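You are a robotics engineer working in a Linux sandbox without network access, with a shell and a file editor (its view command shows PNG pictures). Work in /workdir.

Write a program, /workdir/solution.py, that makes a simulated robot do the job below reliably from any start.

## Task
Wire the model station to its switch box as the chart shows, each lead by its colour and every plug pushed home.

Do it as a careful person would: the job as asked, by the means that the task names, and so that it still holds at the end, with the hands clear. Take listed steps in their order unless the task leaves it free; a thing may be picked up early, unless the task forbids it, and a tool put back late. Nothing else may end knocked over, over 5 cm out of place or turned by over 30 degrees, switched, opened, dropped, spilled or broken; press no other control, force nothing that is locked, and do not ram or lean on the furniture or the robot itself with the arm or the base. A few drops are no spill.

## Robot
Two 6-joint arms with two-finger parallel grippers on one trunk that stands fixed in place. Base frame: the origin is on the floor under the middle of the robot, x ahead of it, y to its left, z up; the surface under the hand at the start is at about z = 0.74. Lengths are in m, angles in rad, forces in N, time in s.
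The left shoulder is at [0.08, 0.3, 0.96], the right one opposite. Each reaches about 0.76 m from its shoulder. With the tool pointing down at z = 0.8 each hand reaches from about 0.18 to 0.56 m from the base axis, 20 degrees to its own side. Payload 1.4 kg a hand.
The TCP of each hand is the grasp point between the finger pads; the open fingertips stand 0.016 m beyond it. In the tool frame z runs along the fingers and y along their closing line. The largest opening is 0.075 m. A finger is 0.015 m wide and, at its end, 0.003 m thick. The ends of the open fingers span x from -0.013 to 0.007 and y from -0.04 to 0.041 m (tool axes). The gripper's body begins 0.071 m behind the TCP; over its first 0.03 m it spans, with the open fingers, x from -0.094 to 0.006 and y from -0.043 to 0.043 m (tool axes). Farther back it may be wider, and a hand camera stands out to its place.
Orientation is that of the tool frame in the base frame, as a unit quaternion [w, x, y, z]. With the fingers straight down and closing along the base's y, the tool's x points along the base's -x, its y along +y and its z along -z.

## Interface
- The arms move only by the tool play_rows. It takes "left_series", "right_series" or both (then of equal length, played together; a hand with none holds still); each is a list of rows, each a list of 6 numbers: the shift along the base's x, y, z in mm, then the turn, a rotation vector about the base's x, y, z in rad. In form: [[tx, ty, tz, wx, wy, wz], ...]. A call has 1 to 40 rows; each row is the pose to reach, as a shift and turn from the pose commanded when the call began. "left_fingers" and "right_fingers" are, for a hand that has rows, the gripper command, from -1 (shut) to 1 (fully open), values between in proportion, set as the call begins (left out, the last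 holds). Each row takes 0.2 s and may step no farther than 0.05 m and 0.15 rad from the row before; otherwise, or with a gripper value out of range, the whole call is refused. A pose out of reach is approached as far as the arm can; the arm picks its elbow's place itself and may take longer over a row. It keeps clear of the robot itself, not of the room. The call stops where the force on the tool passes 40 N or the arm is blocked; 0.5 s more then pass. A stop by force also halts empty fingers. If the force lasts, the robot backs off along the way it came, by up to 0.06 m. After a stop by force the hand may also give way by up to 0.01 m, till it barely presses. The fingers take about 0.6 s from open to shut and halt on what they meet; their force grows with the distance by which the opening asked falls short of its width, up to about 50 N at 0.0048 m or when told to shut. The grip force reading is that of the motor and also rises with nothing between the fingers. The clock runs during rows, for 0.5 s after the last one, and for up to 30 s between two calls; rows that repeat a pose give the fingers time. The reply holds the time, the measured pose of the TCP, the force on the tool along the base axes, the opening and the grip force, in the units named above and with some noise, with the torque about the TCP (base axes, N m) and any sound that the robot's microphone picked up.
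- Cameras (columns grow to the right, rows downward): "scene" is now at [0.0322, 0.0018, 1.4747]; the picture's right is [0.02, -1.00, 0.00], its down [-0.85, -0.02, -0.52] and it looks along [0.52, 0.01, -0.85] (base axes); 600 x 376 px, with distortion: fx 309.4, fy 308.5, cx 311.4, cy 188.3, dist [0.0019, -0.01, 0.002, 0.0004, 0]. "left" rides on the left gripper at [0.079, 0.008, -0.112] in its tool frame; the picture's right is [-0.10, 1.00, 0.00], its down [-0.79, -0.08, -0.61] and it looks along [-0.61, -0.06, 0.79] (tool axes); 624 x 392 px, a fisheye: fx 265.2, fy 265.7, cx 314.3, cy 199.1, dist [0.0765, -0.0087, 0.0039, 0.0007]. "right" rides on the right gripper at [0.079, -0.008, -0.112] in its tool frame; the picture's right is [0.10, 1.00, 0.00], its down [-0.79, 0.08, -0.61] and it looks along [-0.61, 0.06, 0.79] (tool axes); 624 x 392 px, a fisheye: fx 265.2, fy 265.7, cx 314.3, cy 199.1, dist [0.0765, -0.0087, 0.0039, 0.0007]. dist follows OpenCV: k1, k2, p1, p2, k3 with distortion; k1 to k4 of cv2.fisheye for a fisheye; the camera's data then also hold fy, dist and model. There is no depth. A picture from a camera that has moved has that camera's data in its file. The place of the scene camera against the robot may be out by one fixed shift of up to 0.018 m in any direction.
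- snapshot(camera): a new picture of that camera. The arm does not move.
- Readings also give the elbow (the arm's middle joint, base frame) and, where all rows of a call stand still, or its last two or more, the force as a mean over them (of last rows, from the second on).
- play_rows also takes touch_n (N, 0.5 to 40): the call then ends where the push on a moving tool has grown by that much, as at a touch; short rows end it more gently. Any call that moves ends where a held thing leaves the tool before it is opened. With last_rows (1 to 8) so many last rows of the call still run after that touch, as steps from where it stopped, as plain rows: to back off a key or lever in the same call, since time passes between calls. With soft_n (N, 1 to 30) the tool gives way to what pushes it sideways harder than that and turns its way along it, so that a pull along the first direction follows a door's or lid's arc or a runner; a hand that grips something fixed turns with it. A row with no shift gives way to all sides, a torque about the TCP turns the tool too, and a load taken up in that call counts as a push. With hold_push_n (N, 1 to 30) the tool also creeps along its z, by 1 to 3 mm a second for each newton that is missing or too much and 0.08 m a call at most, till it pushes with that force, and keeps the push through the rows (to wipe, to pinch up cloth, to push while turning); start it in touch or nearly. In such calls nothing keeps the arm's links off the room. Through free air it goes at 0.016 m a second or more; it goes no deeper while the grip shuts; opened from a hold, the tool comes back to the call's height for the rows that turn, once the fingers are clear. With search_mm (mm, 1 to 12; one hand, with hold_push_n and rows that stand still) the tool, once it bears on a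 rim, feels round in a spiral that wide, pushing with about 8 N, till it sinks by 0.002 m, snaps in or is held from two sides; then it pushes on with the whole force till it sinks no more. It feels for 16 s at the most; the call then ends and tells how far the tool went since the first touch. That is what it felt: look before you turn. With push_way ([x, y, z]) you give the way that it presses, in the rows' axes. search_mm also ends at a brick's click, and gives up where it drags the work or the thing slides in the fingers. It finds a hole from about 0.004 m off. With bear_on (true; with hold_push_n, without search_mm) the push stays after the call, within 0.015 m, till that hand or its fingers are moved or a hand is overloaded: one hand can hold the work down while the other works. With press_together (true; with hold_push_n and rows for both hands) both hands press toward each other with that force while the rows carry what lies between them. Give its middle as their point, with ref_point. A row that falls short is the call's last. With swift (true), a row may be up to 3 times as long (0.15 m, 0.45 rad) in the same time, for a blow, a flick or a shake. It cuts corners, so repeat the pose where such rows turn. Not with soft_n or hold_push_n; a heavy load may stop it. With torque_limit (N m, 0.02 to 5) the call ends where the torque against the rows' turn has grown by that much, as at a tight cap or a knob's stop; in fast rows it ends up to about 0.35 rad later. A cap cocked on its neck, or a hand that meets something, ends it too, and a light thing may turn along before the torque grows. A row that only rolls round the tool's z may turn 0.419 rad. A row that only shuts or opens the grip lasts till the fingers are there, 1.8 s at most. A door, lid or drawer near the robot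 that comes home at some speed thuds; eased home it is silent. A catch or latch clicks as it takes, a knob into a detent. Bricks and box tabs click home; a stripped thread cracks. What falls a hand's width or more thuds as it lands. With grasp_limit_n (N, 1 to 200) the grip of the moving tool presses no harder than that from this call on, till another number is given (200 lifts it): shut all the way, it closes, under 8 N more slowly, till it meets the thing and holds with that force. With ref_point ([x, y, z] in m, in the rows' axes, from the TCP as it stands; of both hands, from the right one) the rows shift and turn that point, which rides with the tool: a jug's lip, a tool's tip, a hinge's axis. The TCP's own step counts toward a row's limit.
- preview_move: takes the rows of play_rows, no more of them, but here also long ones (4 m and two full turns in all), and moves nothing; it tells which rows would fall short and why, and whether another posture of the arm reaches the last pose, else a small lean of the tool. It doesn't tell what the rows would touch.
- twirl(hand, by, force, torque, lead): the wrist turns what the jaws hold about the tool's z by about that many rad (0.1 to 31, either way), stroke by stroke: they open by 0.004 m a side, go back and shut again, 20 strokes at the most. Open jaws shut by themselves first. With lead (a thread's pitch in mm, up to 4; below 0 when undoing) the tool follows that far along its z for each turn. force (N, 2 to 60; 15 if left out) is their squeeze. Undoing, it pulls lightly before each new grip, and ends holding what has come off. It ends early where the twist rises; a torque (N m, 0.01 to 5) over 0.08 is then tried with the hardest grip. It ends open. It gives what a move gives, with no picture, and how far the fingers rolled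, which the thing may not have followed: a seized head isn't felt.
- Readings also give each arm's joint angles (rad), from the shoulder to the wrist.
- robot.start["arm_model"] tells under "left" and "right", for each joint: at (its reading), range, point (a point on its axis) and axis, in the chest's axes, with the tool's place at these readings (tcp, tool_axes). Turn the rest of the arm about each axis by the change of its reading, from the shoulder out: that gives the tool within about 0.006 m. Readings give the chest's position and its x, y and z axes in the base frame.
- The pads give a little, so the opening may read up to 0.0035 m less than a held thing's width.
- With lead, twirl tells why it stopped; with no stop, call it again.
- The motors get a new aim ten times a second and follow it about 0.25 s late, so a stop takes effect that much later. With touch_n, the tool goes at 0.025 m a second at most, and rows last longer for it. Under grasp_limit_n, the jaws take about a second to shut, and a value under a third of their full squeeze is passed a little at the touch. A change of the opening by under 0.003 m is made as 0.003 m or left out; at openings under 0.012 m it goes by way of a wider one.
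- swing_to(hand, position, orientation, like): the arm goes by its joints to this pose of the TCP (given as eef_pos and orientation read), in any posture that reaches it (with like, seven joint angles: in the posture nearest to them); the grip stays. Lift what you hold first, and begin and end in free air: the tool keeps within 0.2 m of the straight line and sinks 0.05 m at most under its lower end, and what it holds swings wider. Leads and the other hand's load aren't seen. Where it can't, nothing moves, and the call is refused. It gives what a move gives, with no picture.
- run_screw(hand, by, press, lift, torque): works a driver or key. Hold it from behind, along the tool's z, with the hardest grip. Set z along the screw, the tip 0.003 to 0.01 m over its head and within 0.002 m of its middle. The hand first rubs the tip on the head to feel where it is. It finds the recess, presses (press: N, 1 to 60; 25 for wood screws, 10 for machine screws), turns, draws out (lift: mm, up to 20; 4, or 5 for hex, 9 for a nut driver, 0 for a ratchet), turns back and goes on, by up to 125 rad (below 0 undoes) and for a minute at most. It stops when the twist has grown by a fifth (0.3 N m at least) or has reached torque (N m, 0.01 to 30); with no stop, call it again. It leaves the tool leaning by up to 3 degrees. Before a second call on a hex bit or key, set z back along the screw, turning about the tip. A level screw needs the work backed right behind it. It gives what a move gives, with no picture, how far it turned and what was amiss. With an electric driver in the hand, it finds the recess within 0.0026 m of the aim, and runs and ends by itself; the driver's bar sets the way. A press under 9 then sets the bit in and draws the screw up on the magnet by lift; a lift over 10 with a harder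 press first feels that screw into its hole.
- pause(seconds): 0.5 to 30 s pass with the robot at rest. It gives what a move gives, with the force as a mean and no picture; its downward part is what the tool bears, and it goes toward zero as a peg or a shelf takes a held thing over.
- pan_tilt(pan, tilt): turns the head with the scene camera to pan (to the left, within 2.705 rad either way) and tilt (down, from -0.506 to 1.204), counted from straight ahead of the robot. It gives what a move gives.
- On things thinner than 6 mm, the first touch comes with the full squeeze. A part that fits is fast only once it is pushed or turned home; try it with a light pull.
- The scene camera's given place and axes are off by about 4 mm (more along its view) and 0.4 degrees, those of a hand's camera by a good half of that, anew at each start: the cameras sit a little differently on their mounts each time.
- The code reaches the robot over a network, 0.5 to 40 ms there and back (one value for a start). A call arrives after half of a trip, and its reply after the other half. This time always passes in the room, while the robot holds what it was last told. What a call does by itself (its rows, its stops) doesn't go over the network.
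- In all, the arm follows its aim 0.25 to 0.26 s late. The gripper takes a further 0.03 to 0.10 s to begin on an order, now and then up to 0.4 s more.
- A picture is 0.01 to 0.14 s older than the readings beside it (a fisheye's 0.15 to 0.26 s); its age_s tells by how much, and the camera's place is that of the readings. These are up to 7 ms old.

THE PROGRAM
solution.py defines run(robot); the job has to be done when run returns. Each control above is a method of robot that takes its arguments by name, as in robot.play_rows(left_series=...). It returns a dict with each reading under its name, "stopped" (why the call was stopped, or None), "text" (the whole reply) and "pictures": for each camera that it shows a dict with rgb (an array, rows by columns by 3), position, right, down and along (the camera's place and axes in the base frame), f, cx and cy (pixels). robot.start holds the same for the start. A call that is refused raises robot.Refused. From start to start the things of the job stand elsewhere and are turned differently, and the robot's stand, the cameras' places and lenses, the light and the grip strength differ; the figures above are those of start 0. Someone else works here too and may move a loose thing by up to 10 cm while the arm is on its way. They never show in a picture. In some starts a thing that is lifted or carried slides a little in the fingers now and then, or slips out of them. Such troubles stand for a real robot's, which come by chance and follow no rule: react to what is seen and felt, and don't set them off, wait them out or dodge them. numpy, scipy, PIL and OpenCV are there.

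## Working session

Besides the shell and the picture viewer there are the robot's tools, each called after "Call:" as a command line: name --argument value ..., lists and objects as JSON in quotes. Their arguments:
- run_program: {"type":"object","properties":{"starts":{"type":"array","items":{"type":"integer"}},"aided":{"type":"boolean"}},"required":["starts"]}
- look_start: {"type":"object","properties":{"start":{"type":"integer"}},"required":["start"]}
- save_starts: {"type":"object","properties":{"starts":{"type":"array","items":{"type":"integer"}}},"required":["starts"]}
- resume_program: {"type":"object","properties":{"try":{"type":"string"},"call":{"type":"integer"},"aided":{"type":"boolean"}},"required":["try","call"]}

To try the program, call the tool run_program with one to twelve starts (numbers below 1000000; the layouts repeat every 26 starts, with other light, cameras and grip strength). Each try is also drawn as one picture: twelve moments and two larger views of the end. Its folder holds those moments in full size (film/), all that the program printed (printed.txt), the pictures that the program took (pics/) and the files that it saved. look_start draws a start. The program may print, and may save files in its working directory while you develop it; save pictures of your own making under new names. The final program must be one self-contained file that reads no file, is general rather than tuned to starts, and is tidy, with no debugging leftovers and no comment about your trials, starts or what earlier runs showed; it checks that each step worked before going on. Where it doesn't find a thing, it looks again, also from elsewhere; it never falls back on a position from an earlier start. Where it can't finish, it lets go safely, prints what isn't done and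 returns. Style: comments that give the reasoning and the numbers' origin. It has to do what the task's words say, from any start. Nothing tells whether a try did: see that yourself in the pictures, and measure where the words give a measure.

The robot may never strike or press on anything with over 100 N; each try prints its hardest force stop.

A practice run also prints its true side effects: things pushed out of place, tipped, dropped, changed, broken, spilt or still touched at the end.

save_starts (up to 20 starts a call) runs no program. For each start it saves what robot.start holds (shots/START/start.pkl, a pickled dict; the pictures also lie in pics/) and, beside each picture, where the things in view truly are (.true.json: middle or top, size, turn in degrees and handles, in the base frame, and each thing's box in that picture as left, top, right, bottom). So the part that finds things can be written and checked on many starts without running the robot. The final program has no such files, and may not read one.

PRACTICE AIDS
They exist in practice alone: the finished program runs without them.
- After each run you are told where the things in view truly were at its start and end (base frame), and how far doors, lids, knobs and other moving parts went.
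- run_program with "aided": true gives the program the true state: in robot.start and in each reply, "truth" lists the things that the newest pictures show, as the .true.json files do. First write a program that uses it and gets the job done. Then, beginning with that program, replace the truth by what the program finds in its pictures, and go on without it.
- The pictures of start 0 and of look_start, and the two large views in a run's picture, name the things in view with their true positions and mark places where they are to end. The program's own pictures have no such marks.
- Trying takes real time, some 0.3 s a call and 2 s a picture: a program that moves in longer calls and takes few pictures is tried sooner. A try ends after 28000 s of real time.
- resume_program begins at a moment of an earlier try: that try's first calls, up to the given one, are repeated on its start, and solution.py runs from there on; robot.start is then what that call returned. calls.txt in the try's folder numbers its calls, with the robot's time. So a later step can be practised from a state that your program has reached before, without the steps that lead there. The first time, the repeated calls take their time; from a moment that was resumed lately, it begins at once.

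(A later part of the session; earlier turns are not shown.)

```bash
cd /workdir && cat src/a_geom.py src/b_arm.py
```

```text
import cv2
import numpy as np

TABLE = 0.74
UP = np.array([0.0, 0.0, 1.0])
rad = np.radians


# ---------------------------------------------------------------- geometry

def unit(v):
    v = np.asarray(v, float)
    return v / np.linalg.norm(v, axis=-1, keepdims=True)


def rotm(vector):
    return cv2.Rodrigues(np.array(vector, float).reshape(3, 1))[0]


def rotv(matrix):
    return cv2.Rodrigues(np.array(matrix, float))[0].ravel()


def squared_up(columns):
    """The rotation nearest to three rounded axes."""
    u, _, vt = np.linalg.svd(np.array(columns, float).T)
    return u @ vt


def wrap(angle):
    return (angle + np.pi) % (2 * np.pi) - np.pi


def heading(yaw, pitch=0.0):
    yaw, pitch = np.broadcast_arrays(yaw, pitch)
    return np.stack([np.cos(yaw) * np.cos(pitch), np.sin(yaw) * np.cos(pitch), np.sin(pitch)], -1)


def tool_axes(yaw, tilt, lean=0.0):
    """Fingers down, tilted toward the heading yaw and then leant about that heading."""
    return rotm([0, 0, yaw]) @ rotm([lean, 0, 0]) @ rotm([0, -tilt, 0]) @ np.diag([-1.0, 1.0, -1.0])


def lattice(origin, across, down, nx, ny):
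    return origin + np.arange(nx)[None, :, None] * across + np.arange(ny)[:, None, None] * down


def likeness(a, b):
    """Normalised correlation of two patches."""
    a, b = (x.reshape(-1, x.shape[2] if x.ndim == 3 else 1) for x in (a, b))
    a, b = a - a.mean(0), b - b.mean(0)
    return float((a * b).sum() / np.sqrt((a * a).sum() * (b * b).sum() + 1e-9))


def vertex(three):
    """Offset of a parabola's top from the middle one of three samples."""
    bend = 2 * three[1] - three[0] - three[2]
    return 0.5 * (three[2] - three[0]) / bend if bend > 1e-9 else 0.0


class View:
    """A picture with its camera model; p and R are the camera's place and axes."""

    def __init__(self, picture):
        self.rgb = np.asarray(picture["rgb"], np.float32)
        # Red and blue are enough to tell gold, white, green and black apart.
        self.tone = np.ascontiguousarray(self.rgb[..., ::2])
        self.given_p = np.array(picture["position"], float)
        self.given_R = squared_up([picture["right"], picture["down"], picture["along"]])
        self.p, self.R = self.given_p, self.given_R
        self.f = np.array([picture["f"], picture.get("fy", picture["f"])])
        self.c = np.array([picture["cx"], picture["cy"]])
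        self.k = np.array(picture.get("dist", np.zeros(5)), float)
        self.fisheye = picture.get("model") == "fisheye"
        self.free = np.ones(self.rgb.shape[:2], np.uint8)  # pixels that the robot does not cover
        if self.fisheye:
            rows, cols = np.indices(self.free.shape)
            self.free[np.hypot(cols - self.c[0], rows - self.c[1]) > 1.19 * self.f[0]] = 0  # black beyond the lens
        self.maps = {}

    def project(self, points):
        x, y, z = np.moveaxis((np.asarray(points, float) - self.p) @ self.R, -1, 0)
        k = self.k
        if self.fisheye:
            r = np.hypot(x, y) + 1e-12
            t = np.minimum(np.arctan2(r, z), 1.6)
            t2 = t * t
            s = t * (1 + t2 * (k[0] + t2 * (k[1] + t2 * (k[2] + t2 * k[3])))) / r
            return np.stack([x * s, y * s], -1) * self.f + self.c
        z = np.maximum(z, 0.6 * np.hypot(x, y) + 1e-9)  # the lens model folds back far outside the picture
        x, y = x / z, y / z
        r2 = x * x + y * y
        s = 1 + r2 * (k[0] + r2 * (k[1] + r2 * k[4]))
        return np.stack([x * s + 2 * k[2] * x * y + k[3] * (r2 + 2 * x * x),
                         y * s + k[2] * (r2 + 2 * y * y) + 2 * k[3] * x * y], -1) * self.f + self.c

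    @staticmethod
    def pick(image, uv):
        uv = np.asarray(uv, np.float32)
        grid = uv.reshape(-1, uv.shape[-2] if uv.ndim > 2 else 1, 2)
        values = cv2.remap(image, grid, None, cv2.INTER_LINEAR)
        return values.reshape(uv.shape[:-1] + image.shape[2:])

    def sample(self, image, points):
        return self.pick(image, self.project(points))

    def sees(self, points):
        return self.sample(self.free, points) > 0

    def cover(self, corners, margin):
        """Marks the outline of a convex solid, grown by margin pixels, as hidden."""
        hull = cv2.convexHull(np.round(self.project(corners)).astype(np.int32))
        cv2.fillConvexPoly(self.free, hull, 0)
        if margin:
            cv2.polylines(self.free, [hull], True, 0, 2 * margin)


# ---------------------------------------------------------------- arms

JOINTS = [0, 1, 3, 4, 5, 6]  # the model's third joint is a dummy
# N m/rad: the slope of the torque reading over the lag behind the command, pressing on a fixed thing.
STIFFNESS = np.array([80.0, 80.0, 80.0, 10.0, 10.0, 10.0])
# rad per N m that the joints bend beyond their motors: what the readings move while a plug stands in its socket.
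BENDING = np.array([0.0018, 0.0004, 0.0003, 0.004, 0.004, 0.0])
# Corners of one finger in the tool frame: x, thickness, z (measured in side views).
FINGER = np.array([[0.0065, 0.002, 0.015], [-0.004, 0.002, 0.015], [0.007, 0.007, -0.008],
                   [-0.021, 0.007, -0.008], [0.008, 0.030, -0.058], [-0.064, 0.030, -0.058]])
# The gripper's body, and last the hand's camera and its bracket, which count as balls of 30 mm radius.
HAND = np.array([[x, y, z] for x in (-0.094, 0.006) for y in (-0.043, 0, 0.043) for z in (-0.071, -0.11)]
                + [[0.079, 0, -0.112], [0.04, 0, -0.12]])


class Setback(Exception):
    """A step did not work; the job goes on by looking again."""


class Chain:
    """Kinematics of one arm."""

    def __init__(self, model, chest):
        self.at = np.array(model["at"])[JOINTS]
        self.low, self.high = np.array(model["range"])[JOINTS].T
        self.points = np.array(model["point"])[JOINTS] + chest
        self.axes = unit(np.array(model["axis"])[JOINTS])
        self.tcp = np.array(model["tcp"]) + chest
        self.tool = squared_up(model["tool_axes"])
        self.hand = np.linalg.norm(self.tcp - self.points[3])  # from the wrist to the TCP

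    def frames(self, q):
        """The tool's place and axes, and a point on and the direction of each joint's axis."""
        R, t, points, axes = np.eye(3), np.zeros(3), [], []
        for point, axis, angle in zip(self.points, self.axes, q - self.at):
            points.append(R @ point + t)
            axes.append(R @ axis)
            R = R @ rotm(axis * angle)
            t = points[-1] - R @ point
        return R @ self.tcp + t, R @ self.tool, np.array(points), np.array(axes)

    def pose(self, q):
        return self.frames(q)[:2]

    def jacobian(self, q, at):
        _, _, points, axes = self.frames(q)
        return np.vstack([np.cross(axes, at - points).T, axes.T])

    def weight_torques(self, q):
        """Gravity's torque on each joint, for a rough guess of the links' masses (kg)."""
        p, R, points, axes = self.frames(q)
        links = [(1.0, points[1:3].mean(0)), (0.9, points[2:4].mean(0)), (0.4, points[3:5].mean(0)),
                 (0.4, points[5]), (0.7, p - 0.12 * R[:, 2])]
        torques = np.zeros(6)
        for n, (mass, middle) in enumerate(links, 2):
            torques[:n] += (np.cross(middle - points[:n], -9.8 * mass * UP) * axes[:n]).sum(1)
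        return torques

    def solve(self, p, R, q=None):
        """Joint angles for a tool pose, elbow up, whatever the joints' limits; None if out of reach."""
        if np.linalg.norm(p - self.hand * R[:, 2] - self.points[0]) > 0.6:  # far beyond upper arm and forearm
            return None
        if q is None:
            swing = np.arctan2(*(p - self.hand * R[:, 2] - self.points[0])[1::-1])
            roll = wrap(np.arctan2(-R[0, 1], R[1, 1]) - swing)
            q = np.array([swing * self.axes[0, 2], 0.6, 1.4, 0.6, 1.57, -roll * self.axes[0, 2]])
        for _ in range(25):
            at, turned, points, axes = self.frames(q)
            miss = np.r_[p - at, 0.2 * rotv(R @ turned.T)]  # 0.2 m, the hand's length, weighs turn against shift
            if np.abs(miss).max() < 3e-5:
                return q
            J = np.vstack([np.cross(axes, at - points).T, 0.2 * axes.T])
            step = np.linalg.solve(J.T @ J + 2e-5 * np.eye(6), J.T @ miss)
            q = q + step * min(1.0, 0.5 / np.abs(step).max())
            q[2] = max(q[2], 0.05)
        return None

    def room(self, q):
        """rad left to the nearest joint limit; an elbow under 0.3 rad counts as stretched out."""
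        return min((q - self.low).min(), (self.high - q).min(), q[2] - 0.3)


class Arm:
    """Moves one arm in terms of where its hand truly is."""

    # Unknowns per arm and their spread: joint zeros (rad), sag (rad per N m), camera mount (m, rad).
    MEAN = np.r_[np.zeros(6), 0, 0.002, 0, 0.009, 0.006, 0, np.zeros(6)]
    SPREAD = np.r_[[0.03] * 6, 1e-5, 0.002, 0.002, 0.01, 0.01, 0.01, [0.0025] * 3, [0.004] * 3]

    def __init__(self, robot, side):
        self.robot, self.side = robot, side
        self.sign = 1 if side == "left" else -1
        self.chain = Chain(robot.start["arm_model"][side], np.array(robot.start["chest position"]))
        self.errors = self.MEAN.copy()
        self.rest = (np.zeros(3), np.eye(3))  # what the newest picture showed beyond the model
        self.read(robot.start)
        self.command = self.q.copy()
        self.lead = np.zeros(6)  # by which the command makes up for friction
        self.bend = np.zeros(6)  # of the joints under the present push
        self.sounds, self.shut = "", False

    def read(self, reply):
        w, *xyz = unit(reply[self.side + "_orientation"])
        R = rotm(unit(xyz) * 2 * np.arctan2(np.linalg.norm(xyz), w))
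        # The pose reads finer than the joint angles do.
        rough = np.array(reply[self.side + "_joint angles"])[JOINTS]
        fine = self.chain.solve(np.array(reply[self.side + "_eef_pos"]), R, rough)
        self.q = rough if fine is None else fine
        self.gap = reply[self.side + "_finger_gap"]
        self.force = np.array(reply[self.side + "_force"])
        self.reply = reply

    def offsets(self, q):
        return self.errors[:6] + self.errors[6:12] * self.chain.weight_torques(q)

    def pose(self, q=None):
        q = self.q - self.bend if q is None else q
        p, R = self.chain.pose(q + self.offsets(q))
        shift, turn = self.rest
        return turn @ p + shift, turn @ R

    def angles(self, p, R, near=None):
        """Motor angles that truly bring the tool to this pose, or None."""
        shift, turn = self.rest
        q = self.chain.solve(turn.T @ (p - shift), turn.T @ R, near)
        return None if q is None else q - self.offsets(q - self.errors[:6])

    def hull(self, pose, gap):
        """Points on the hand, the fingers' first, and how far it reaches around each."""
        p, R = pose
        fingers = np.vstack(self.fingers(pose, gap))
        points = np.vstack([fingers, (fingers + np.roll(fingers, 2, 0)) / 2, HAND @ R.T + p])
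        return points, np.r_[np.zeros(len(points) - 2), 0.03, 0.03]

    def spare(self, q, gap=0.028):
        """How far the hand stays off the robot's own body, both truly and by the readings, which the robot goes by.

        The plate and the shoulders on it are as large as preview_move takes them to be.
        """
        points, radii = map(np.concatenate, zip(self.hull(self.chain.pose(q), gap), self.hull(self.pose(q), gap)))
        x, y, z = points.T
        plate = np.linalg.norm(np.maximum([x - 0.16, np.abs(y) - 0.41, z - 0.848], 0), axis=0)
        shoulder = np.linalg.norm(np.maximum([np.hypot(x - 0.06, np.abs(y) - 0.3) - 0.06, z - 1.0], 0), axis=0)
        return (np.minimum(plate, shoulder) - radii).min()

    def room(self, p, R, gap=0.028):
        """rad left to the joints' limits, with 0.1 m of room to the robot's body counted as one; -1 out of reach."""
        q = self.angles(p, R)
        return -1.0 if q is None else min(self.chain.room(q), self.spare(q, gap) / 0.1)

    def torques(self, q, force, at):
        """What the joints must give for the hand to exert just this force at a point."""
        return self.chain.jacobian(q, at)[:3].T @ force

    def play(self, commands, opening=None, step=0.04, hold=1, **options):
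        """Runs the joints through these commands, step m a row at most. False if the robot stopped it."""
        path, last = [], self.command
        for q in commands:
            n = 1
            while True:
                qs = [last + (q - last) * k / n for k in range(n + 1)]
                poses = [self.chain.pose(x) for x in qs]
                # 0.13 rad leaves a margin to the 0.15 rad that a row may turn.
                excess = max(max(np.linalg.norm(b[0] - a[0]) / step, np.linalg.norm(rotv(b[1] @ a[1].T)) / 0.13)
                             for a, b in zip(poses, poses[1:]))
                if excess <= 1:
                    break
                n = int(np.ceil(n * excess))
            path += list(zip(qs[1:], poses[1:]))
            last = q
        path += path[-1:] * hold
        if opening is not None:
            self.shut = opening == 0
            options[self.side + "_fingers"] = float(np.clip(2 * opening / 0.075 - 1, -1, 1))
        while path:
            p0, R0 = self.chain.pose(self.command)
            # Rotation vectors stay unambiguous while a call turns by well under half a turn.
            count = next((k for k, (_, (_, R)) in enumerate(path[:40]) if np.trace(R @ R0.T) < -0.5), 40)
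            part, path = path[:count], path[count:]
            rows = [np.r_[1000 * (p - p0), rotv(R @ R0.T)].round(5).tolist() for _, (p, R) in part]
            self.read(self.robot.play_rows(**{self.side + "_series": rows}, **options))
            self.sounds += "".join(self.reply["text"].partition("heard")[2].splitlines()[:1])
            TRACE(self, part[-1][0])
            if self.reply["stopped"] or "out of reach" in self.reply["text"]:
                self.command, self.bend = self.q.copy(), np.zeros(6)
                return False
            self.command = part[-1][0]
        return True

    def move(self, commands, **options):
        """A move through free air, which nothing should stop or hold back."""
        self.bend = np.zeros(6)
        if not self.play(commands, **options):
            raise Setback("the arm was stopped")
        self.lead = np.clip(0.7 * (self.command - self.q), -0.02, 0.02)

    def lag(self):
        return np.linalg.norm(self.chain.pose(self.command)[0] - self.chain.pose(self.q)[0])

    def grip(self, opening):
        self.play([self.command], opening=opening, hold=5)  # 1.2 s: the fingers may begin 0.5 s late

    def path(self, poses):
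        """Commands that lead through tool poses on straight lines."""
        p0, R0 = self.pose()
        q, commands = self.q, []
        for p, R in poses:
            end = self.angles(p, R)
            if end is None:
                raise Setback("out of reach")
            n = int(np.ceil(np.linalg.norm(p - p0) / 0.04))
            start, turn = q, rotv(R @ R0.T)
            for k in np.arange(1, n) / n:
                # The turn follows the joints, so that the wrist goes round the way it can.
                between = start + (end - start) * k
                q = self.angles(p0 + (p - p0) * k, self.pose(between)[1], between)
                commands.append(between if q is None or self.chain.room(q) < 0 else q)
            commands.append(end)
            q, p0, R0 = end, p, R
        return commands

    def go(self, poses, **options):
        self.move(self.path(poses), **options)

    def near(self, p, R):
        q = self.angles(p, R, self.q)
        if q is None:
            raise Setback("out of reach")
        return q

    def step(self, p, R):
        """A small move. Friction stops the joints short, so the command learns to lead by most of what is missed."""
        goal, lead = self.near(p, R), self.lead
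        self.move([goal + lead], step=0.012)
        self.lead = np.clip(lead + 0.7 * (goal - self.q), -0.02, 0.02)

    def settle(self, p, R, within=0.0008):
        for _ in range(5):
            self.step(p, R)
            if np.linalg.norm(self.pose()[0] - p) < within:
                break

    def press(self, p, R, force, at, step=0.008):
        """Builds up a force, acting at the tool's point at, in a pose that is already in touch.

        Commanding the tool deeper would fold the soft wrist; each joint is given just its own share instead.
        """
        q = self.near(p, R)
        torques = self.torques(q, force, p + R @ at)
        self.bend = BENDING * torques
        return self.play([q + self.lead + torques / STIFFNESS + self.bend], step=step, hold=2)

    def strength(self, q, way, at):
        """The hardest push in N, up to 30. The robot takes an arm that lags by 0.2 m for blocked."""
        give = self.torques(q, way, at) * (1 / STIFFNESS + BENDING)
        here = self.chain.pose(q)[0]
        return next((force for force in range(30, 0, -1) if self.chain.room(q + force * give) > 0.03
                     and np.linalg.norm(self.chain.pose(q + force * give)[0] - here) < 0.182), 0)

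    def fingers(self, pose=None, gap=None):
        """The corners of both fingers in the base frame."""
        p, R = pose or self.pose()
        half = (self.gap if gap is None else gap) / 2
        corners = np.vstack([FINGER * [1, 0, 1], FINGER]) + [0, half, 0]
        return [(corners * [1, s, 1]) @ R.T + p for s in (1, -1)]

    def place(self, view):
        """Puts a picture's camera where the model of the arm's errors says it is."""
        p0, R0 = self.chain.pose(self.q)
        p, R = self.pose()
        view.p = p + R @ (R0.T @ (view.given_p - p0) + self.errors[12:15])
        view.R = R @ rotm(self.errors[15:]) @ R0.T @ view.given_R

    def pin(self, view):
        """The reverse: takes the hand to be where a tracked picture says."""
        p, R = view.p, view.R
        self.rest = (np.zeros(3), np.eye(3))
        self.place(view)
        turn = R @ view.R.T
        self.rest = (p - turn @ view.p, turn)
        view.p, view.R = p, R

    def sensitivity(self, view):
        """Shift and turn of the camera for a change in each unknown."""
        J = self.chain.jacobian(self.q + self.offsets(self.q), view.p)
        return np.hstack([J, J * self.chain.weight_torques(self.q), np.kron(np.eye(2), self.pose()[1])])

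    def snapshot(self):
        view = View(self.robot.snapshot(camera=self.side)["pictures"][self.side])
        self.place(view)
        for finger in self.fingers():
            view.cover(finger, 2)
        # The gripper's body fills the middle of the picture's bottom.
        rows, cols = view.free.shape
        view.free[int(0.74 * rows):, int(0.2 * cols):int(0.8 * cols)] = 0
        return view
```

```bash
cd /workdir && cat src/c_rig.py src/d_plug.py
```

```text
# ---------------------------------------------------------------- station and switch box

CELL = 0.0006  # m a pixel in straightened faces: about what a hand's camera resolves when close


class Unit:
    """The station or the box. pose is x, y and yaw of the foot of its front's middle; local x leads into it."""

    def __init__(self, pitch, socket_z, width, height, depth):
        self.pitch, self.socket_z = pitch, socket_z
        self.width, self.height, self.depth = width, height, depth
        self.pose = np.zeros(3)

    def world(self, local, pose=None):
        x, y, yaw = self.pose if pose is None else pose
        return np.asarray(local, float) @ rotm(yaw * UP).T + [x, y, TABLE]

    def local(self, points):
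        return (np.asarray(points, float) - [*self.pose[:2], TABLE]) @ rotm(self.pose[2] * UP)

    def socket(self, k):
        """Socket k, counted from the left and from 0."""
        return self.world([0, (3 - k) * self.pitch, self.socket_z])

    def distance(self, points):
        """Of points from the unit's block."""
        half = np.array([self.depth, self.width, self.height]) / 2
        return np.linalg.norm(np.maximum(np.abs(self.local(points) - half * [1, 0, 1]) - half, 0), axis=-1)


class Face:
    """A unit's front or top as a straightened picture, with marks that can be found again."""

    RIM = 50   # cells around the face
    HALF = 15  # a mark is a patch of 19 mm, enough for a socket's ring

    def __init__(self, owner, top=False):
        self.owner = owner
        rim = self.RIM * CELL
        self.across = np.array([0, -CELL, 0])
        if top:
            self.normal, self.down, tall = UP, np.array([-CELL, 0, 0]), owner.depth
            self.origin = np.array([owner.depth + rim, owner.width / 2 + rim, owner.height])
        else:
            self.normal, self.down, tall = np.array([-1.0, 0, 0]), -CELL * UP, owner.height
            self.origin = np.array([0, owner.width / 2 + rim, owner.height + rim])
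        self.points = lattice(self.origin, self.across, self.down,
                              int(owner.width / CELL) + 2 * self.RIM, int(tall / CELL) + 2 * self.RIM)
        self.texture, self.marks = None, []
        self.total, self.weights = 0.0, 1e-9

    def cell(self, local):
        return tuple(int(round((local - self.origin) @ way / CELL ** 2)) for way in (self.across, self.down))

    def sketch(self, labels):
        """Draws a front from its measures: 14.6 mm gold rings, on the station in 59 by 40 mm white labels."""
        owner = self.owner
        y, z = self.points[..., 1], self.points[..., 2]
        dy, dz = (y / owner.pitch + 0.5) % 1 * owner.pitch - owner.pitch / 2, z - owner.socket_z
        beyond = np.abs(y) > 3.5 * owner.pitch
        layers = [(np.minimum(owner.width / 2 - np.abs(y), z), (0.15, 0.15) if labels else (0.85, 0.85))]
        if labels:
            layers += [(np.minimum(0.0295 - np.abs(dy), 0.0198 - np.abs(dz - 0.0047)) - beyond, (1, 1)),
                       (np.minimum(0.026 - np.abs(dy), 0.005 - np.abs(dz - 0.0175)) - beyond, (0.65, 0.65))]
        layers += [(0.0073 - np.hypot(dy, dz) - beyond, (0.8, 0.25)),
                   (0.0022 - np.hypot(dy, dz) - beyond, (0.15, 0.15))]
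        image = np.full(y.shape + (2,), (0.9, 0.75))  # the table's tone
        for depth, tone in layers:
            image += np.clip(depth / CELL + 0.5, 0, 1)[..., None] * (tone - image)
        self.texture = cv2.GaussianBlur(image.astype(np.float32), (0, 0), 1.5)
        self.marks = [self.cell([0, k * owner.pitch, owner.socket_z]) for k in range(-3, 4)]
        if labels:
            self.marks += [self.cell([0, (k + 0.5) * owner.pitch, owner.socket_z - 0.013]) for k in range(-4, 4)]

    def gather(self, view):
        """Adds a tracked picture to the face's mean picture; near and square views count most."""
        points = self.owner.world(self.points)
        rays = self.owner.local(view.p) - self.points
        weight = view.sees(points) * (np.maximum(rays @ self.normal, 0) / (rays ** 2).sum(-1) ** 1.25) ** 3
        weight = cv2.GaussianBlur(cv2.erode(weight, np.ones((15, 15))), (0, 0), 3)[..., None]
        self.total, self.weights = self.total + weight * view.sample(view.tone, points), self.weights + weight

    def learn(self, marks):
        """Adds marks in the lettering, so that the face can be tracked when plugs hide its rings."""
        self.texture = (self.total / self.weights).astype(np.float32)
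        self.marks = self.marks + [self.cell(mark) for mark in marks]

    def matches(self, view, reach):
        """Looks for each mark within reach (m) of where it should be: (unit, place on it, pixel)."""
        if not self.marks:
            return []
        h, r = self.HALF, int(reach / CELL)
        cols, rows = np.array(self.marks).T
        places = self.points[rows, cols]
        facing = unit(self.owner.local(view.p) - places) @ self.normal > 0.22
        found = []
        for i, j, place, ok in zip(cols, rows, places, facing & view.sees(self.owner.world(places))):
            if not ok:
                continue
            corner = place - (h + r) * (self.across + self.down)
            side = 2 * (h + r) + 1
            patch = view.sample(view.tone, self.owner.world(lattice(corner, self.across, self.down, side, side)))
            fit = cv2.matchTemplate(patch, self.texture[j - h:j + h + 1, i - h:i + h + 1], cv2.TM_CCOEFF_NORMED)
            _, score, _, (a, b) = cv2.minMaxLoc(fit)
            if score > 0.78 and 0 < a < 2 * r and 0 < b < 2 * r:
                seen = (place + (a - r + vertex(fit[b, a - 1:a + 2])) * self.across
                        + (b - r + vertex(fit[b - 1:b + 2, a])) * self.down)
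                found.append((self.owner, place, view.project(self.owner.world(seen))))
        return found

    def slide(self, view, pose, sideways, upward):
        """Slides the whole face in its plane over a picture: the best likeness and its shift."""
        k = 4
        cut = np.s_[self.RIM:-self.RIM + 12:k, self.RIM - 12:-self.RIM + 12:k]
        model = np.ascontiguousarray(cv2.GaussianBlur(self.texture, (0, 0), 2.5)[cut])
        nx, ny = int(sideways / CELL / k), int(upward / CELL / k)
        corner = self.points[cut][0, 0] - k * (nx * self.across + ny * self.down)
        points = lattice(corner, k * self.across, k * self.down, model.shape[1] + 2 * nx, model.shape[0] + 2 * ny)
        fit = cv2.matchTemplate(view.sample(view.tone, self.owner.world(points, pose)), model, cv2.TM_CCOEFF_NORMED)
        _, score, _, (a, b) = cv2.minMaxLoc(fit)
        return score, k * ((a - nx) * self.across + (b - ny) * self.down)


class Rig:
    """Station and box, which are screwed down and so also serve to calibrate the arms.

    One Kalman filter holds their poses and both arms' errors; every picture that shows them improves it.
    """

    GAP = 0.105  # from the box's front to the station's, as built; refined by the filter
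    # What the model of an arm leaves unexplained in one picture (m, rad).
    UNEXPLAINED = np.array([0.0007] * 3 + [0.0025] * 3)

    def __init__(self, arms):
        self.arms = arms
        self.station = Unit(pitch=0.062, socket_z=0.0575, width=0.454, height=0.085, depth=0.13)
        self.box = Unit(pitch=0.042, socket_z=0.018, width=0.316, height=0.0334, depth=0.0445)
        self.front, self.box_front, self.box_top = Face(self.station), Face(self.box), Face(self.box, top=True)
        self.front.sketch(labels=True)
        self.box_front.sketch(labels=False)
        # The scene camera places both to 15 mm and 1 degree, and much better against each other.
        both, each = np.diag([0.015, 0.015, 0.02]) ** 2, np.diag([0.002, 0.002, 0.005]) ** 2
        self.information = np.diag(np.r_[np.ones(6), Arm.SPREAD, Arm.SPREAD] ** -2.0)
        self.information[:6, :6] = np.linalg.inv(np.block([[both + each, both], [both, both + each]]))

    @property
    def state(self):
        return np.r_[self.station.pose, self.box.pose, self.arms[0].errors, self.arms[1].errors]

    @state.setter
    def state(self, x):
        self.station.pose, self.box.pose, self.arms[0].errors, self.arms[1].errors = np.split(x.copy(), [3, 6, 24])

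    def distance(self, points):
        """Of points from the box with its lugs, the station, the models on its top and the chart behind it."""
        local = self.station.local(points)
        blocks = [((0.0, 0.13), 0.227, 0.085), ((0.012, 0.13), 0.22, 0.17), ((0.13, 0.25), 0.24, 0.4),
                  ((-self.GAP, -0.06), 0.158, 0.034), ((-0.093, -0.072), 0.18, 0.005)]
        return np.min([np.linalg.norm(np.maximum(np.maximum([x0, -half, -1] - local, local - [x1, half, top]), 0), axis=-1)
                       for (x0, x1), half, top in blocks], 0)

    def hides(self, view, points):
        """Whether the rig covers points near the table or stands between them and a camera."""
        rays = view.p - points
        rays = rays / rays[..., 2:]
        return np.any([self.distance(points + rays * height) < 0.002 for height in (0, 0.026, 0.075, 0.15)], 0)

    def locate(self, view):
        """The station's pose in a scene picture, coarse to fine, and how well it fits."""
        best, pose = -1.0, np.array([0.52, 0.0, 0.0])
        for depth, turn, count, sideways in ((0.20, 0.4, (41, 11), 0.3), (0.008, 0.05, (9, 11), 0.015)):
            start = pose
            for dx in np.linspace(-depth, depth, count[0]):
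                for yaw in np.linspace(-turn, turn, count[1]):
                    trial = start + [dx, 0, yaw]
                    score, shift = self.front.slide(view, trial, sideways, 0)
                    if score > best:
                        best, pose = score, np.r_[self.station.world(shift, trial)[:2], trial[2]]
        return pose, best

    def set(self, pose):
        self.station.pose = pose.copy()
        self.box.pose = np.r_[self.station.world([-self.GAP, 0, 0])[:2], pose[2]]

    def lock(self, arm, view):
        """First contact of an uncalibrated camera, which may be 6 degrees and 2 cm off, with the rig."""
        middle = self.station.socket(3)
        ray = unit(middle - view.p)

        def aim(sideways, upward):
            score, shift = self.front.slide(view, self.station.pose, sideways, upward)
            seen = unit(self.station.world(self.station.local(middle) + shift) - view.p)
            view.R = rotm(np.cross(seen, ray)) @ view.R
            return score, view.p, view.R

        _, p, R = aim(0, 0.06)
        guesses = []
        for nearer in np.linspace(-0.024, 0.024, 7):
            for roll in rad(np.linspace(-6, 6, 9)):
                view.p, view.R = p + nearer * ray, rotm(ray * roll) @ R
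                aim(0.05, 0.012)
                guesses.append(aim(0.01, 0.005))
        for _, view.p, view.R in sorted(guesses, key=lambda guess: -guess[0])[:8]:
            # The labels repeat, but 17 of the 22 sketched marks fit only if both rows are matched the right way.
            if self.track(arm, view, (0.012, 0.006, 0.003), least=17):
                return True
        return False

    def track(self, arm, view, reaches=(0.007, 0.003), least=7, learn=True):
        """Corrects the camera's pose and the filter by the marks in a picture. False if too few fit.

        An arm that presses on something bends, so the filter must not learn from such a picture.
        """
        before, rest = self.state, arm.rest
        for reach in reaches:
            found = [m for face in (self.front, self.box_front, self.box_top) for m in face.matches(view, reach)]
            if len(found) < 7:
                break
            information, misses = self.adjust(arm, view, found, before)
        else:
            view.fit = (int((misses < 1.2).sum()), len(found), float(np.median(misses)))  # DEV
            if (misses < 1.2).sum() >= max(least, 0.6 * len(found)):
                if learn:
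                    self.information = information
                else:
                    self.state = before
                    arm.pin(view)
                return True
        self.state, arm.rest = before, rest
        arm.place(view)
        return False

    def adjust(self, arm, view, found, before):
        """Gauss-Newton on the filter's state and this picture's own six unknowns, deaf to wrong matches."""
        n = len(before)
        prior = np.zeros((n + 6, n + 6))
        prior[:n, :n], prior[n:, n:] = self.information, np.diag(self.UNEXPLAINED ** -2)
        pixels = np.array([m[2] for m in found])
        first = 6 + 18 * self.arms.index(arm)
        change = np.zeros(n + 6)
        for scale in (30, 8, 3, 1.5, 0.8, 0.6, 0.6, None):
            self.state = before + change[:n]
            arm.rest = (np.zeros(3), np.eye(3))
            arm.place(view)
            view.p, view.R = view.p + change[n:n + 3], rotm(change[n + 3:]) @ view.R
            arm.pin(view)
            points = np.array([owner.world(place) for owner, place, _ in found])
            at = view.project(points)
            misses = np.linalg.norm(pixels - at, axis=1)
            if scale is None:
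                break
            slope = np.stack([(view.project(points + 1e-5 * e) - at) / 1e-5 for e in np.eye(3)], -1)
            H = np.zeros((len(found), 2, n + 6))
            H[..., n:] = np.concatenate([-slope, np.cross(slope, (points - view.p)[:, None])], -1)
            H[..., first:first + 18] = H[..., n:] @ arm.sensitivity(view)
            for row, point, gradient, (owner, _, _) in zip(H, points, slope, found):
                k = 0 if owner is self.station else 3
                row[:, k:k + 2] = gradient[:, :2]
                row[:, k + 2] = gradient @ np.cross(UP, point - owner.world([0, 0, 0]))
            # Marks match to about 0.4 pixels.
            weights = np.repeat(1 / (1 + (misses / scale) ** 2), 2) / 0.4 ** 2
            H = H.reshape(-1, n + 6)
            total = prior + H.T * weights @ H
            change += np.linalg.solve(total, H.T * weights @ (pixels - at).ravel() - prior @ change)
        return total[:n, :n] - total[:n, n:] @ np.linalg.solve(total[n:, n:], total[n:, :n]), misses

    def gather(self, view):
        self.front.gather(view)
        self.box_top.gather(view)

    def learn(self):
        station, box = self.station, self.box
        self.front.learn([[0, k * station.pitch + dy, station.socket_z + 0.0145]
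                                 for k in range(-3, 4) for dy in (-0.016, 0.016)])
        self.box_top.learn([[0.0145, k * box.pitch, box.height] for k in range(-3, 4)]
                           + [[0.036, dy, box.height] for dy in (-0.03, -0.01, 0.01, 0.03)])


# ---------------------------------------------------------------- plugs

PIN, BODY, CONE, RADIUS = 0.014, 0.024, 0.012, 0.006  # a plug's parts, measured in close pictures
LYING = TABLE + RADIUS
# Points of a plug's outline: place along the axis, radius, degrees round the rim (0 is the front's middle).
RIMS = np.array([(s, RADIUS, a) for a in (90, -90) for s in np.linspace(-BODY, 0, 6)]
                + [(0, RADIUS, a) for a in (-65, -45, -28, -10, 10, 28, 45, 65)]
                + [(-BODY, RADIUS, a) for a in (115, -115, 135, -135, 152, -152)]
                + [(-BODY - f * CONE, 0.004 - 0.002 * f, a) for f in (0.35, 0.6, 0.85) for a in (90, -90)])
SIDES = np.repeat(np.eye(4, dtype=bool), [6, 6, 8, 12], 1)  # which of them are the two flanks, the nose and the tail
# Each lead's colour as a share of the table's, which cancels the light's and the camera's cast.
COLOURS = {"red": (0.85, 0.27, 0.26), "yellow": (1.11, 1.03, 0.47), "green": (0.40, 0.70, 0.42),
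           "blue": (0.35, 0.56, 1.12), "orange": (1.07, 0.67, 0.34), "black": (0.2, 0.2, 0.2),
           "purple": (0.68, 0.42, 1.05)}
CHROMA = np.array([[1, -1, 0], [1, 1, -2]]) / np.sqrt([[2], [6]])


def table_colour(view, rig):
    """The bare table's colour: the commonest one on the top around the box."""
    points = rig.box.world(lattice(np.array([-0.14, -0.45, 0]), np.array([0, 0.006, 0]), np.array([0.006, 0, 0]), 150, 55))
    seen = view.sample(view.rgb, points)[view.sees(points)]
    seen = seen[(seen[:, 0] > 0.6 * np.percentile(seen[:, 0], 80)) & (seen[:, 2] < 0.9 * seen[:, 0])] if len(seen) else seen
    return np.median(seen, 0) if len(seen) > 100 else None


def even_out(view, table):
    """Gives a picture its colours as shares of the table's, with shadows and the lens's falloff taken out."""
    rgb = cv2.GaussianBlur(view.rgb, (0, 0), 0.6) / table
    light = rgb.mean(-1, keepdims=True)
    # A shadow darkens all channels nearly alike, and by less than 60 %.
    bare = (np.linalg.norm(rgb @ CHROMA.T, axis=-1) < 0.09 * light[..., 0]) & (light[..., 0] > 0.4) & (view.free > 0)
    weight = cv2.erode(bare.astype(np.float32), np.ones((3, 3)))[..., None]
    total, weights = (cv2.GaussianBlur(x, (0, 0), 9).reshape(x.shape) for x in (rgb * weight, weight))
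    view.shares = (rgb * (weights + 0.02) / (total + 0.02)).astype(np.float32)
    view.dark = np.clip((0.8 - view.shares.max(-1)) / 0.3, 0, 1)
    # Shadows are lit by the beige table, so they are browner than a black plug, and its highlight is bluer.
    view.warmth = cv2.GaussianBlur(4 * view.shares[..., 0] - 3 * view.shares[..., 2], (0, 0), 0.6)
    # Held against its neighbourhood's peak, a pale cord comes out as wide as a vivid one. Grain stays under 0.1.
    odd = np.hypot(np.linalg.norm(view.shares @ CHROMA.T, axis=-1),
                   np.clip(np.minimum(0.85 - view.warmth, 0.75 - view.shares.mean(-1)), 0, 1))
    view.clutter = np.clip((odd / np.maximum(cv2.dilate(odd, np.ones((5, 5))), 0.3) - 0.45) / 0.2, 0, 1).astype(np.float32)


def colour_map(view, colour):
    """How much each pixel looks like a lead of this colour, from 0 to about 1."""
    if colour not in view.maps:
        chroma, light = view.shares @ CHROMA.T, view.shares.mean(-1)
        strength = np.linalg.norm(chroma, axis=-1)
        if colour == "black":
            share = np.clip((0.6 - view.warmth) / 0.35, 0, 1) * view.dark * np.clip(2.5 - strength / 0.06, 0, 1)
        else:
            own = CHROMA @ COLOURS[colour]
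            off = wrap(np.arctan2(chroma[..., 1], chroma[..., 0]) - np.arctan2(own[1], own[0]))
            # Red, orange and yellow lie 26 degrees of hue apart, blue and purple 35; green stands alone.
            width = rad({"green": 32, "blue": 19, "purple": 19}.get(colour, 14))
            full = np.linalg.norm(own) / (np.mean(COLOURS[colour]) + 0.5)
            share = strength / (light + 0.5) / full
            if colour in ("blue", "purple"):
                share = (share - 0.35) / 0.65  # against the beige table, white is a pale blue
            share = np.clip(share, 0, 1) * np.exp(-(off / width) ** 4)
        view.maps[colour] = share.astype(np.float32)
    return view.maps[colour]


class Plug:
    """nose is the middle of the body's front, axis points along the pin."""

    def __init__(self, nose, axis, score=0.0):
        self.nose, self.axis, self.score = np.array(nose, float), unit(axis), score
        self.crowding, self.seen, self.plans = {}, -1, {}

    @property
    def yaw(self):
        return np.arctan2(self.axis[1], self.axis[0])

    def at(self, ahead):
        return self.nose + np.multiply.outer(ahead, self.axis)

    @property
    def middle(self):
        return self.at(-BODY / 2)

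    def moved(self, p, R):
        return Plug(R @ self.nose + p, R @ self.axis, self.score)

    def seen_from(self, p, R):
        return Plug(R.T @ (self.nose - p), R.T @ self.axis, self.score)


def outline(view, noses, axes):
    """Points on the outlines of plugs as a camera sees them, the outward directions there, and which show."""
    rays = unit(noses - axes * BODY / 2 - view.p)
    cos = (rays * axes).sum(-1)[:, None]
    side = unit(np.cross(axes, rays))
    ahead = unit(axes - cos * rays)
    cos, sin = np.abs(cos), np.sqrt(1 - cos ** 2)
    along, radius, angle = RIMS[:, 0], RIMS[:, 1], rad(RIMS[:, 2])
    across, forward = radius * np.sin(angle), radius * np.cos(angle) * cos
    points = (noses[:, None] + along[:, None] * axes[:, None] + across[:, None] * side[:, None]
              + forward[..., None] * ahead[:, None])
    square = np.abs(np.cos(angle)) < 0.01
    out = unit((np.where(square, 1, cos + 0.15) * np.sin(angle))[..., None] * side[:, None]
               + np.cos(angle)[:, None] * ahead[:, None])
    # The cone hides the middle of the rear rim, unless the rim hides the cone.
    behind = (-BODY - along) * sin - forward
    shows = np.where(along < -BODY, behind > RADIUS * cos * 0.9,
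                     (along > -BODY) | square | (np.abs(across) > 0.0042) | (RADIUS * cos > 0.6 * CONE * sin))
    return points, out, shows


def contrasts(view, colour, noses, axes, blur):
    """For points on each pose's outline: how much more of the colour lies just inside than just outside."""
    share = colour_map(view, colour)
    points, out, shows = outline(view, noses, axes)
    step = np.minimum(blur * np.linalg.norm(noses - view.p, axis=1) / view.f[0], 0.7 * RADIUS)[:, None, None]
    inner, outer = view.project(points - step * out), view.project(points + step * out)
    outside = view.pick(share, outer)
    if colour == "black":  # anything dark counts a little, or the table's edge would pass for a plug
        outside = np.maximum(outside, 0.4 * view.pick(view.dark, outer))
    contrast = view.pick(share, inner) - outside
    # What a finger covers says nothing either way.
    return np.where(view.pick(view.free, inner) & view.pick(view.free, outer), contrast, 0.25), shows


def outline_scores(view, colour, noses, axes, blur, shows=None):
    contrast, showing = contrasts(view, colour, noses, axes, blur)
    counts = showing if shows is None else shows
    core = view.sample(colour_map(view, colour), noses[:, None] + np.linspace(-BODY, 0, 7)[1:-1, None] * axes[:, None])
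    return 0.8 * (contrast * counts).sum(1) / counts.sum(1) + 0.2 * core.mean(1)


def plug_score(view, colour, nose, axis):
    """From 0 to 1. A cord, a shadow or an edge fits some sides of the outline, only a plug fits all four."""
    (contrast,), (shows,) = contrasts(view, colour, nose[None], axis[None], 2)
    sides = [contrast[side & shows].mean() for side in SIDES if (side & shows).any()]
    return float(np.mean(sides) + min(sides)) / 2


def fit_plug(views, colour, guess, search, trust=None):
    """Fits a plug's pose to pictures by sampling poses and closing in on the best ones.

    search and trust are spreads about the guess: along, sideways, up (m), yaw, pitch (rad). The first is where to
    look; the second what is known beforehand, which settles what one picture cannot show, such as the distance.
    """
    random = np.random.default_rng(0)
    search = np.array(search, float)
    trust = search * 4 if trust is None else np.array(trust, float)
    side = unit(np.cross(UP, guess.axis))
    frame = np.array([guess.axis, side, np.cross(guess.axis, side)])

    def poses(x):
        axes = heading(x[:, 3], x[:, 4]) @ frame
        return guess.middle + x[:, :3] @ frame + axes * BODY / 2, axes

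    mean, spread, shows = np.zeros(5), np.diag(search ** 2), {}
    for blur, count in ((4, 1500), (3, 600), (2.5, 400), (2, 300)) + ((1.4, 300),) * 5:
        x = np.vstack([mean, mean + random.standard_normal((count, 5)) @ np.linalg.cholesky(spread + 1e-14 * np.eye(5)).T])
        if blur < 2 and not shows:
            shows = {view: outline(view, *poses(x[:1]))[2].repeat(count + 1, 0) for view in views}
        scores = sum(outline_scores(view, colour, *poses(x), blur, shows.get(view)) for view in views)
        best = x[np.argsort(0.01 * ((x / trust) ** 2).sum(1) - scores)[:24]]
        mean, spread = best.mean(0), 2 * np.cov(best.T) + 0.02 * np.diag(np.diag(spread))
    nose, axis = poses(mean[None])
    return Plug(nose[0], axis[0], plug_score(views[-1], colour, nose[0], axis[0]))


def spot_plugs(view, colour, points, useful):
    """The plugs of a colour that lie on the useful part of a level lattice of points."""
    cell, half = points[0, 1, 0] - points[0, 0, 0], 14
    share = view.sample(colour_map(view, colour), points)
    share[~view.sees(points)] = 0.4 if colour == "black" else 0
    x, y = np.meshgrid(*[np.arange(-half, half + 1) * cell] * 2)
    yaws = rad(np.arange(0, 180, 15))
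    fits = []
    for yaw in yaws:
        along, across = np.abs(x * np.cos(yaw) + y * np.sin(yaw)), np.abs(y * np.cos(yaw) - x * np.sin(yaw))
        body = (along < BODY / 2) & (across < RADIUS - 0.001)
        flanks = (along < BODY / 2 + 0.004) & (across > RADIUS + 0.002) & (across < RADIUS + 0.007)
        ends = (along > BODY / 2 + 0.006) & (along < BODY / 2 + 0.012) & (across < RADIUS + 0.002)
        kernel = body / body.sum() - 0.7 * flanks / flanks.sum() - 0.3 * ends / ends.sum()
        fits.append(cv2.filter2D(share, -1, kernel.astype(np.float32)))
    best = np.max(fits, 0) * useful
    peaks = np.argwhere((best > 0.25) & (best == cv2.dilate(best.astype(np.float64), np.ones((9, 9)))))
    plugs = []
    for j, i in sorted(peaks, key=lambda peak: -best[tuple(peak)])[:5]:
        axis = heading(yaws[np.argmax([fit[j, i] for fit in fits])])
        both = [fit_plug([view], colour, Plug(points[j, i] + way * BODY / 2, way), (0.003, 0.002, 1e-4, 0.15, 1e-3))
                for way in (axis, -axis)]
        plug = max(both, key=lambda plug: plug.score + 0.3 * cord_evidence(view, colour, plug))
        if colour == "black":  # much else is black, but has neither a cord nor bare table around it
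            ring = plug.middle + 0.025 * heading(rad(np.arange(0, 360, 10)))
            plug.score -= (max(view.sample(view.clutter * view.free, ring).mean() - 0.25, 0)
                           + max(0.3 - cord_evidence(view, colour, plug), 0))
        plugs.append(plug)
    return [plug for plug in plugs if plug.score > 0.35]


def cord_evidence(view, colour, plug):
    """Colour behind a plug, where its cone and cord must be, less colour where its bare pin must be."""
    share = colour_map(view, colour)
    beyond = np.linspace(0.006, 0.018, 7)
    return float(view.sample(share, plug.at(-BODY - beyond)).mean() - view.sample(share, plug.at(beyond)).mean())



def find_nose(view, plug, reach):
    """Moves a held plug across its axis until its front rim fits the picture of that hand's camera.

    The fingers hide or shade the rest of it. Every lead is dark in at least one colour channel, the background is not.
    """
    cell = 0.00025
    top = unit(view.p - plug.nose - plug.axis * ((view.p - plug.nose) @ plug.axis))
    side = np.cross(top, plug.axis)
    half, n = int(RADIUS / cell) + 10, int(reach / cell)
    corner = plug.nose - (half + n) * cell * (side + top)
    points = lattice(corner, cell * side, cell * top, 2 * (half + n) + 1, 2 * (half + n) + 1)
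    pale = np.log(view.sample(view.shares.min(-1), points) + 0.3)
    x, y = np.meshgrid(*[np.arange(-half, half + 1) * cell] * 2)
    beyond = (np.hypot(x, y) - RADIUS) / 0.0009
    # The finger on the camera's side hides the rim from about 50 degrees on.
    kernel = beyond * np.exp(-beyond ** 2) * (np.abs(np.arctan2(x, y)) < rad(52))
    kernel = np.where(kernel > 0, kernel / kernel[kernel > 0].sum(), -kernel / kernel[kernel < 0].sum())
    fit = cv2.matchTemplate(pale, kernel.astype(np.float32), cv2.TM_CCORR)
    _, score, _, (a, b) = cv2.minMaxLoc(fit[:, n - 5:n + 6])  # the fingers keep it centred to about a millimetre
    return Plug(plug.nose + cell * ((a - 5) * side + (b - n) * top), plug.axis, score)
```

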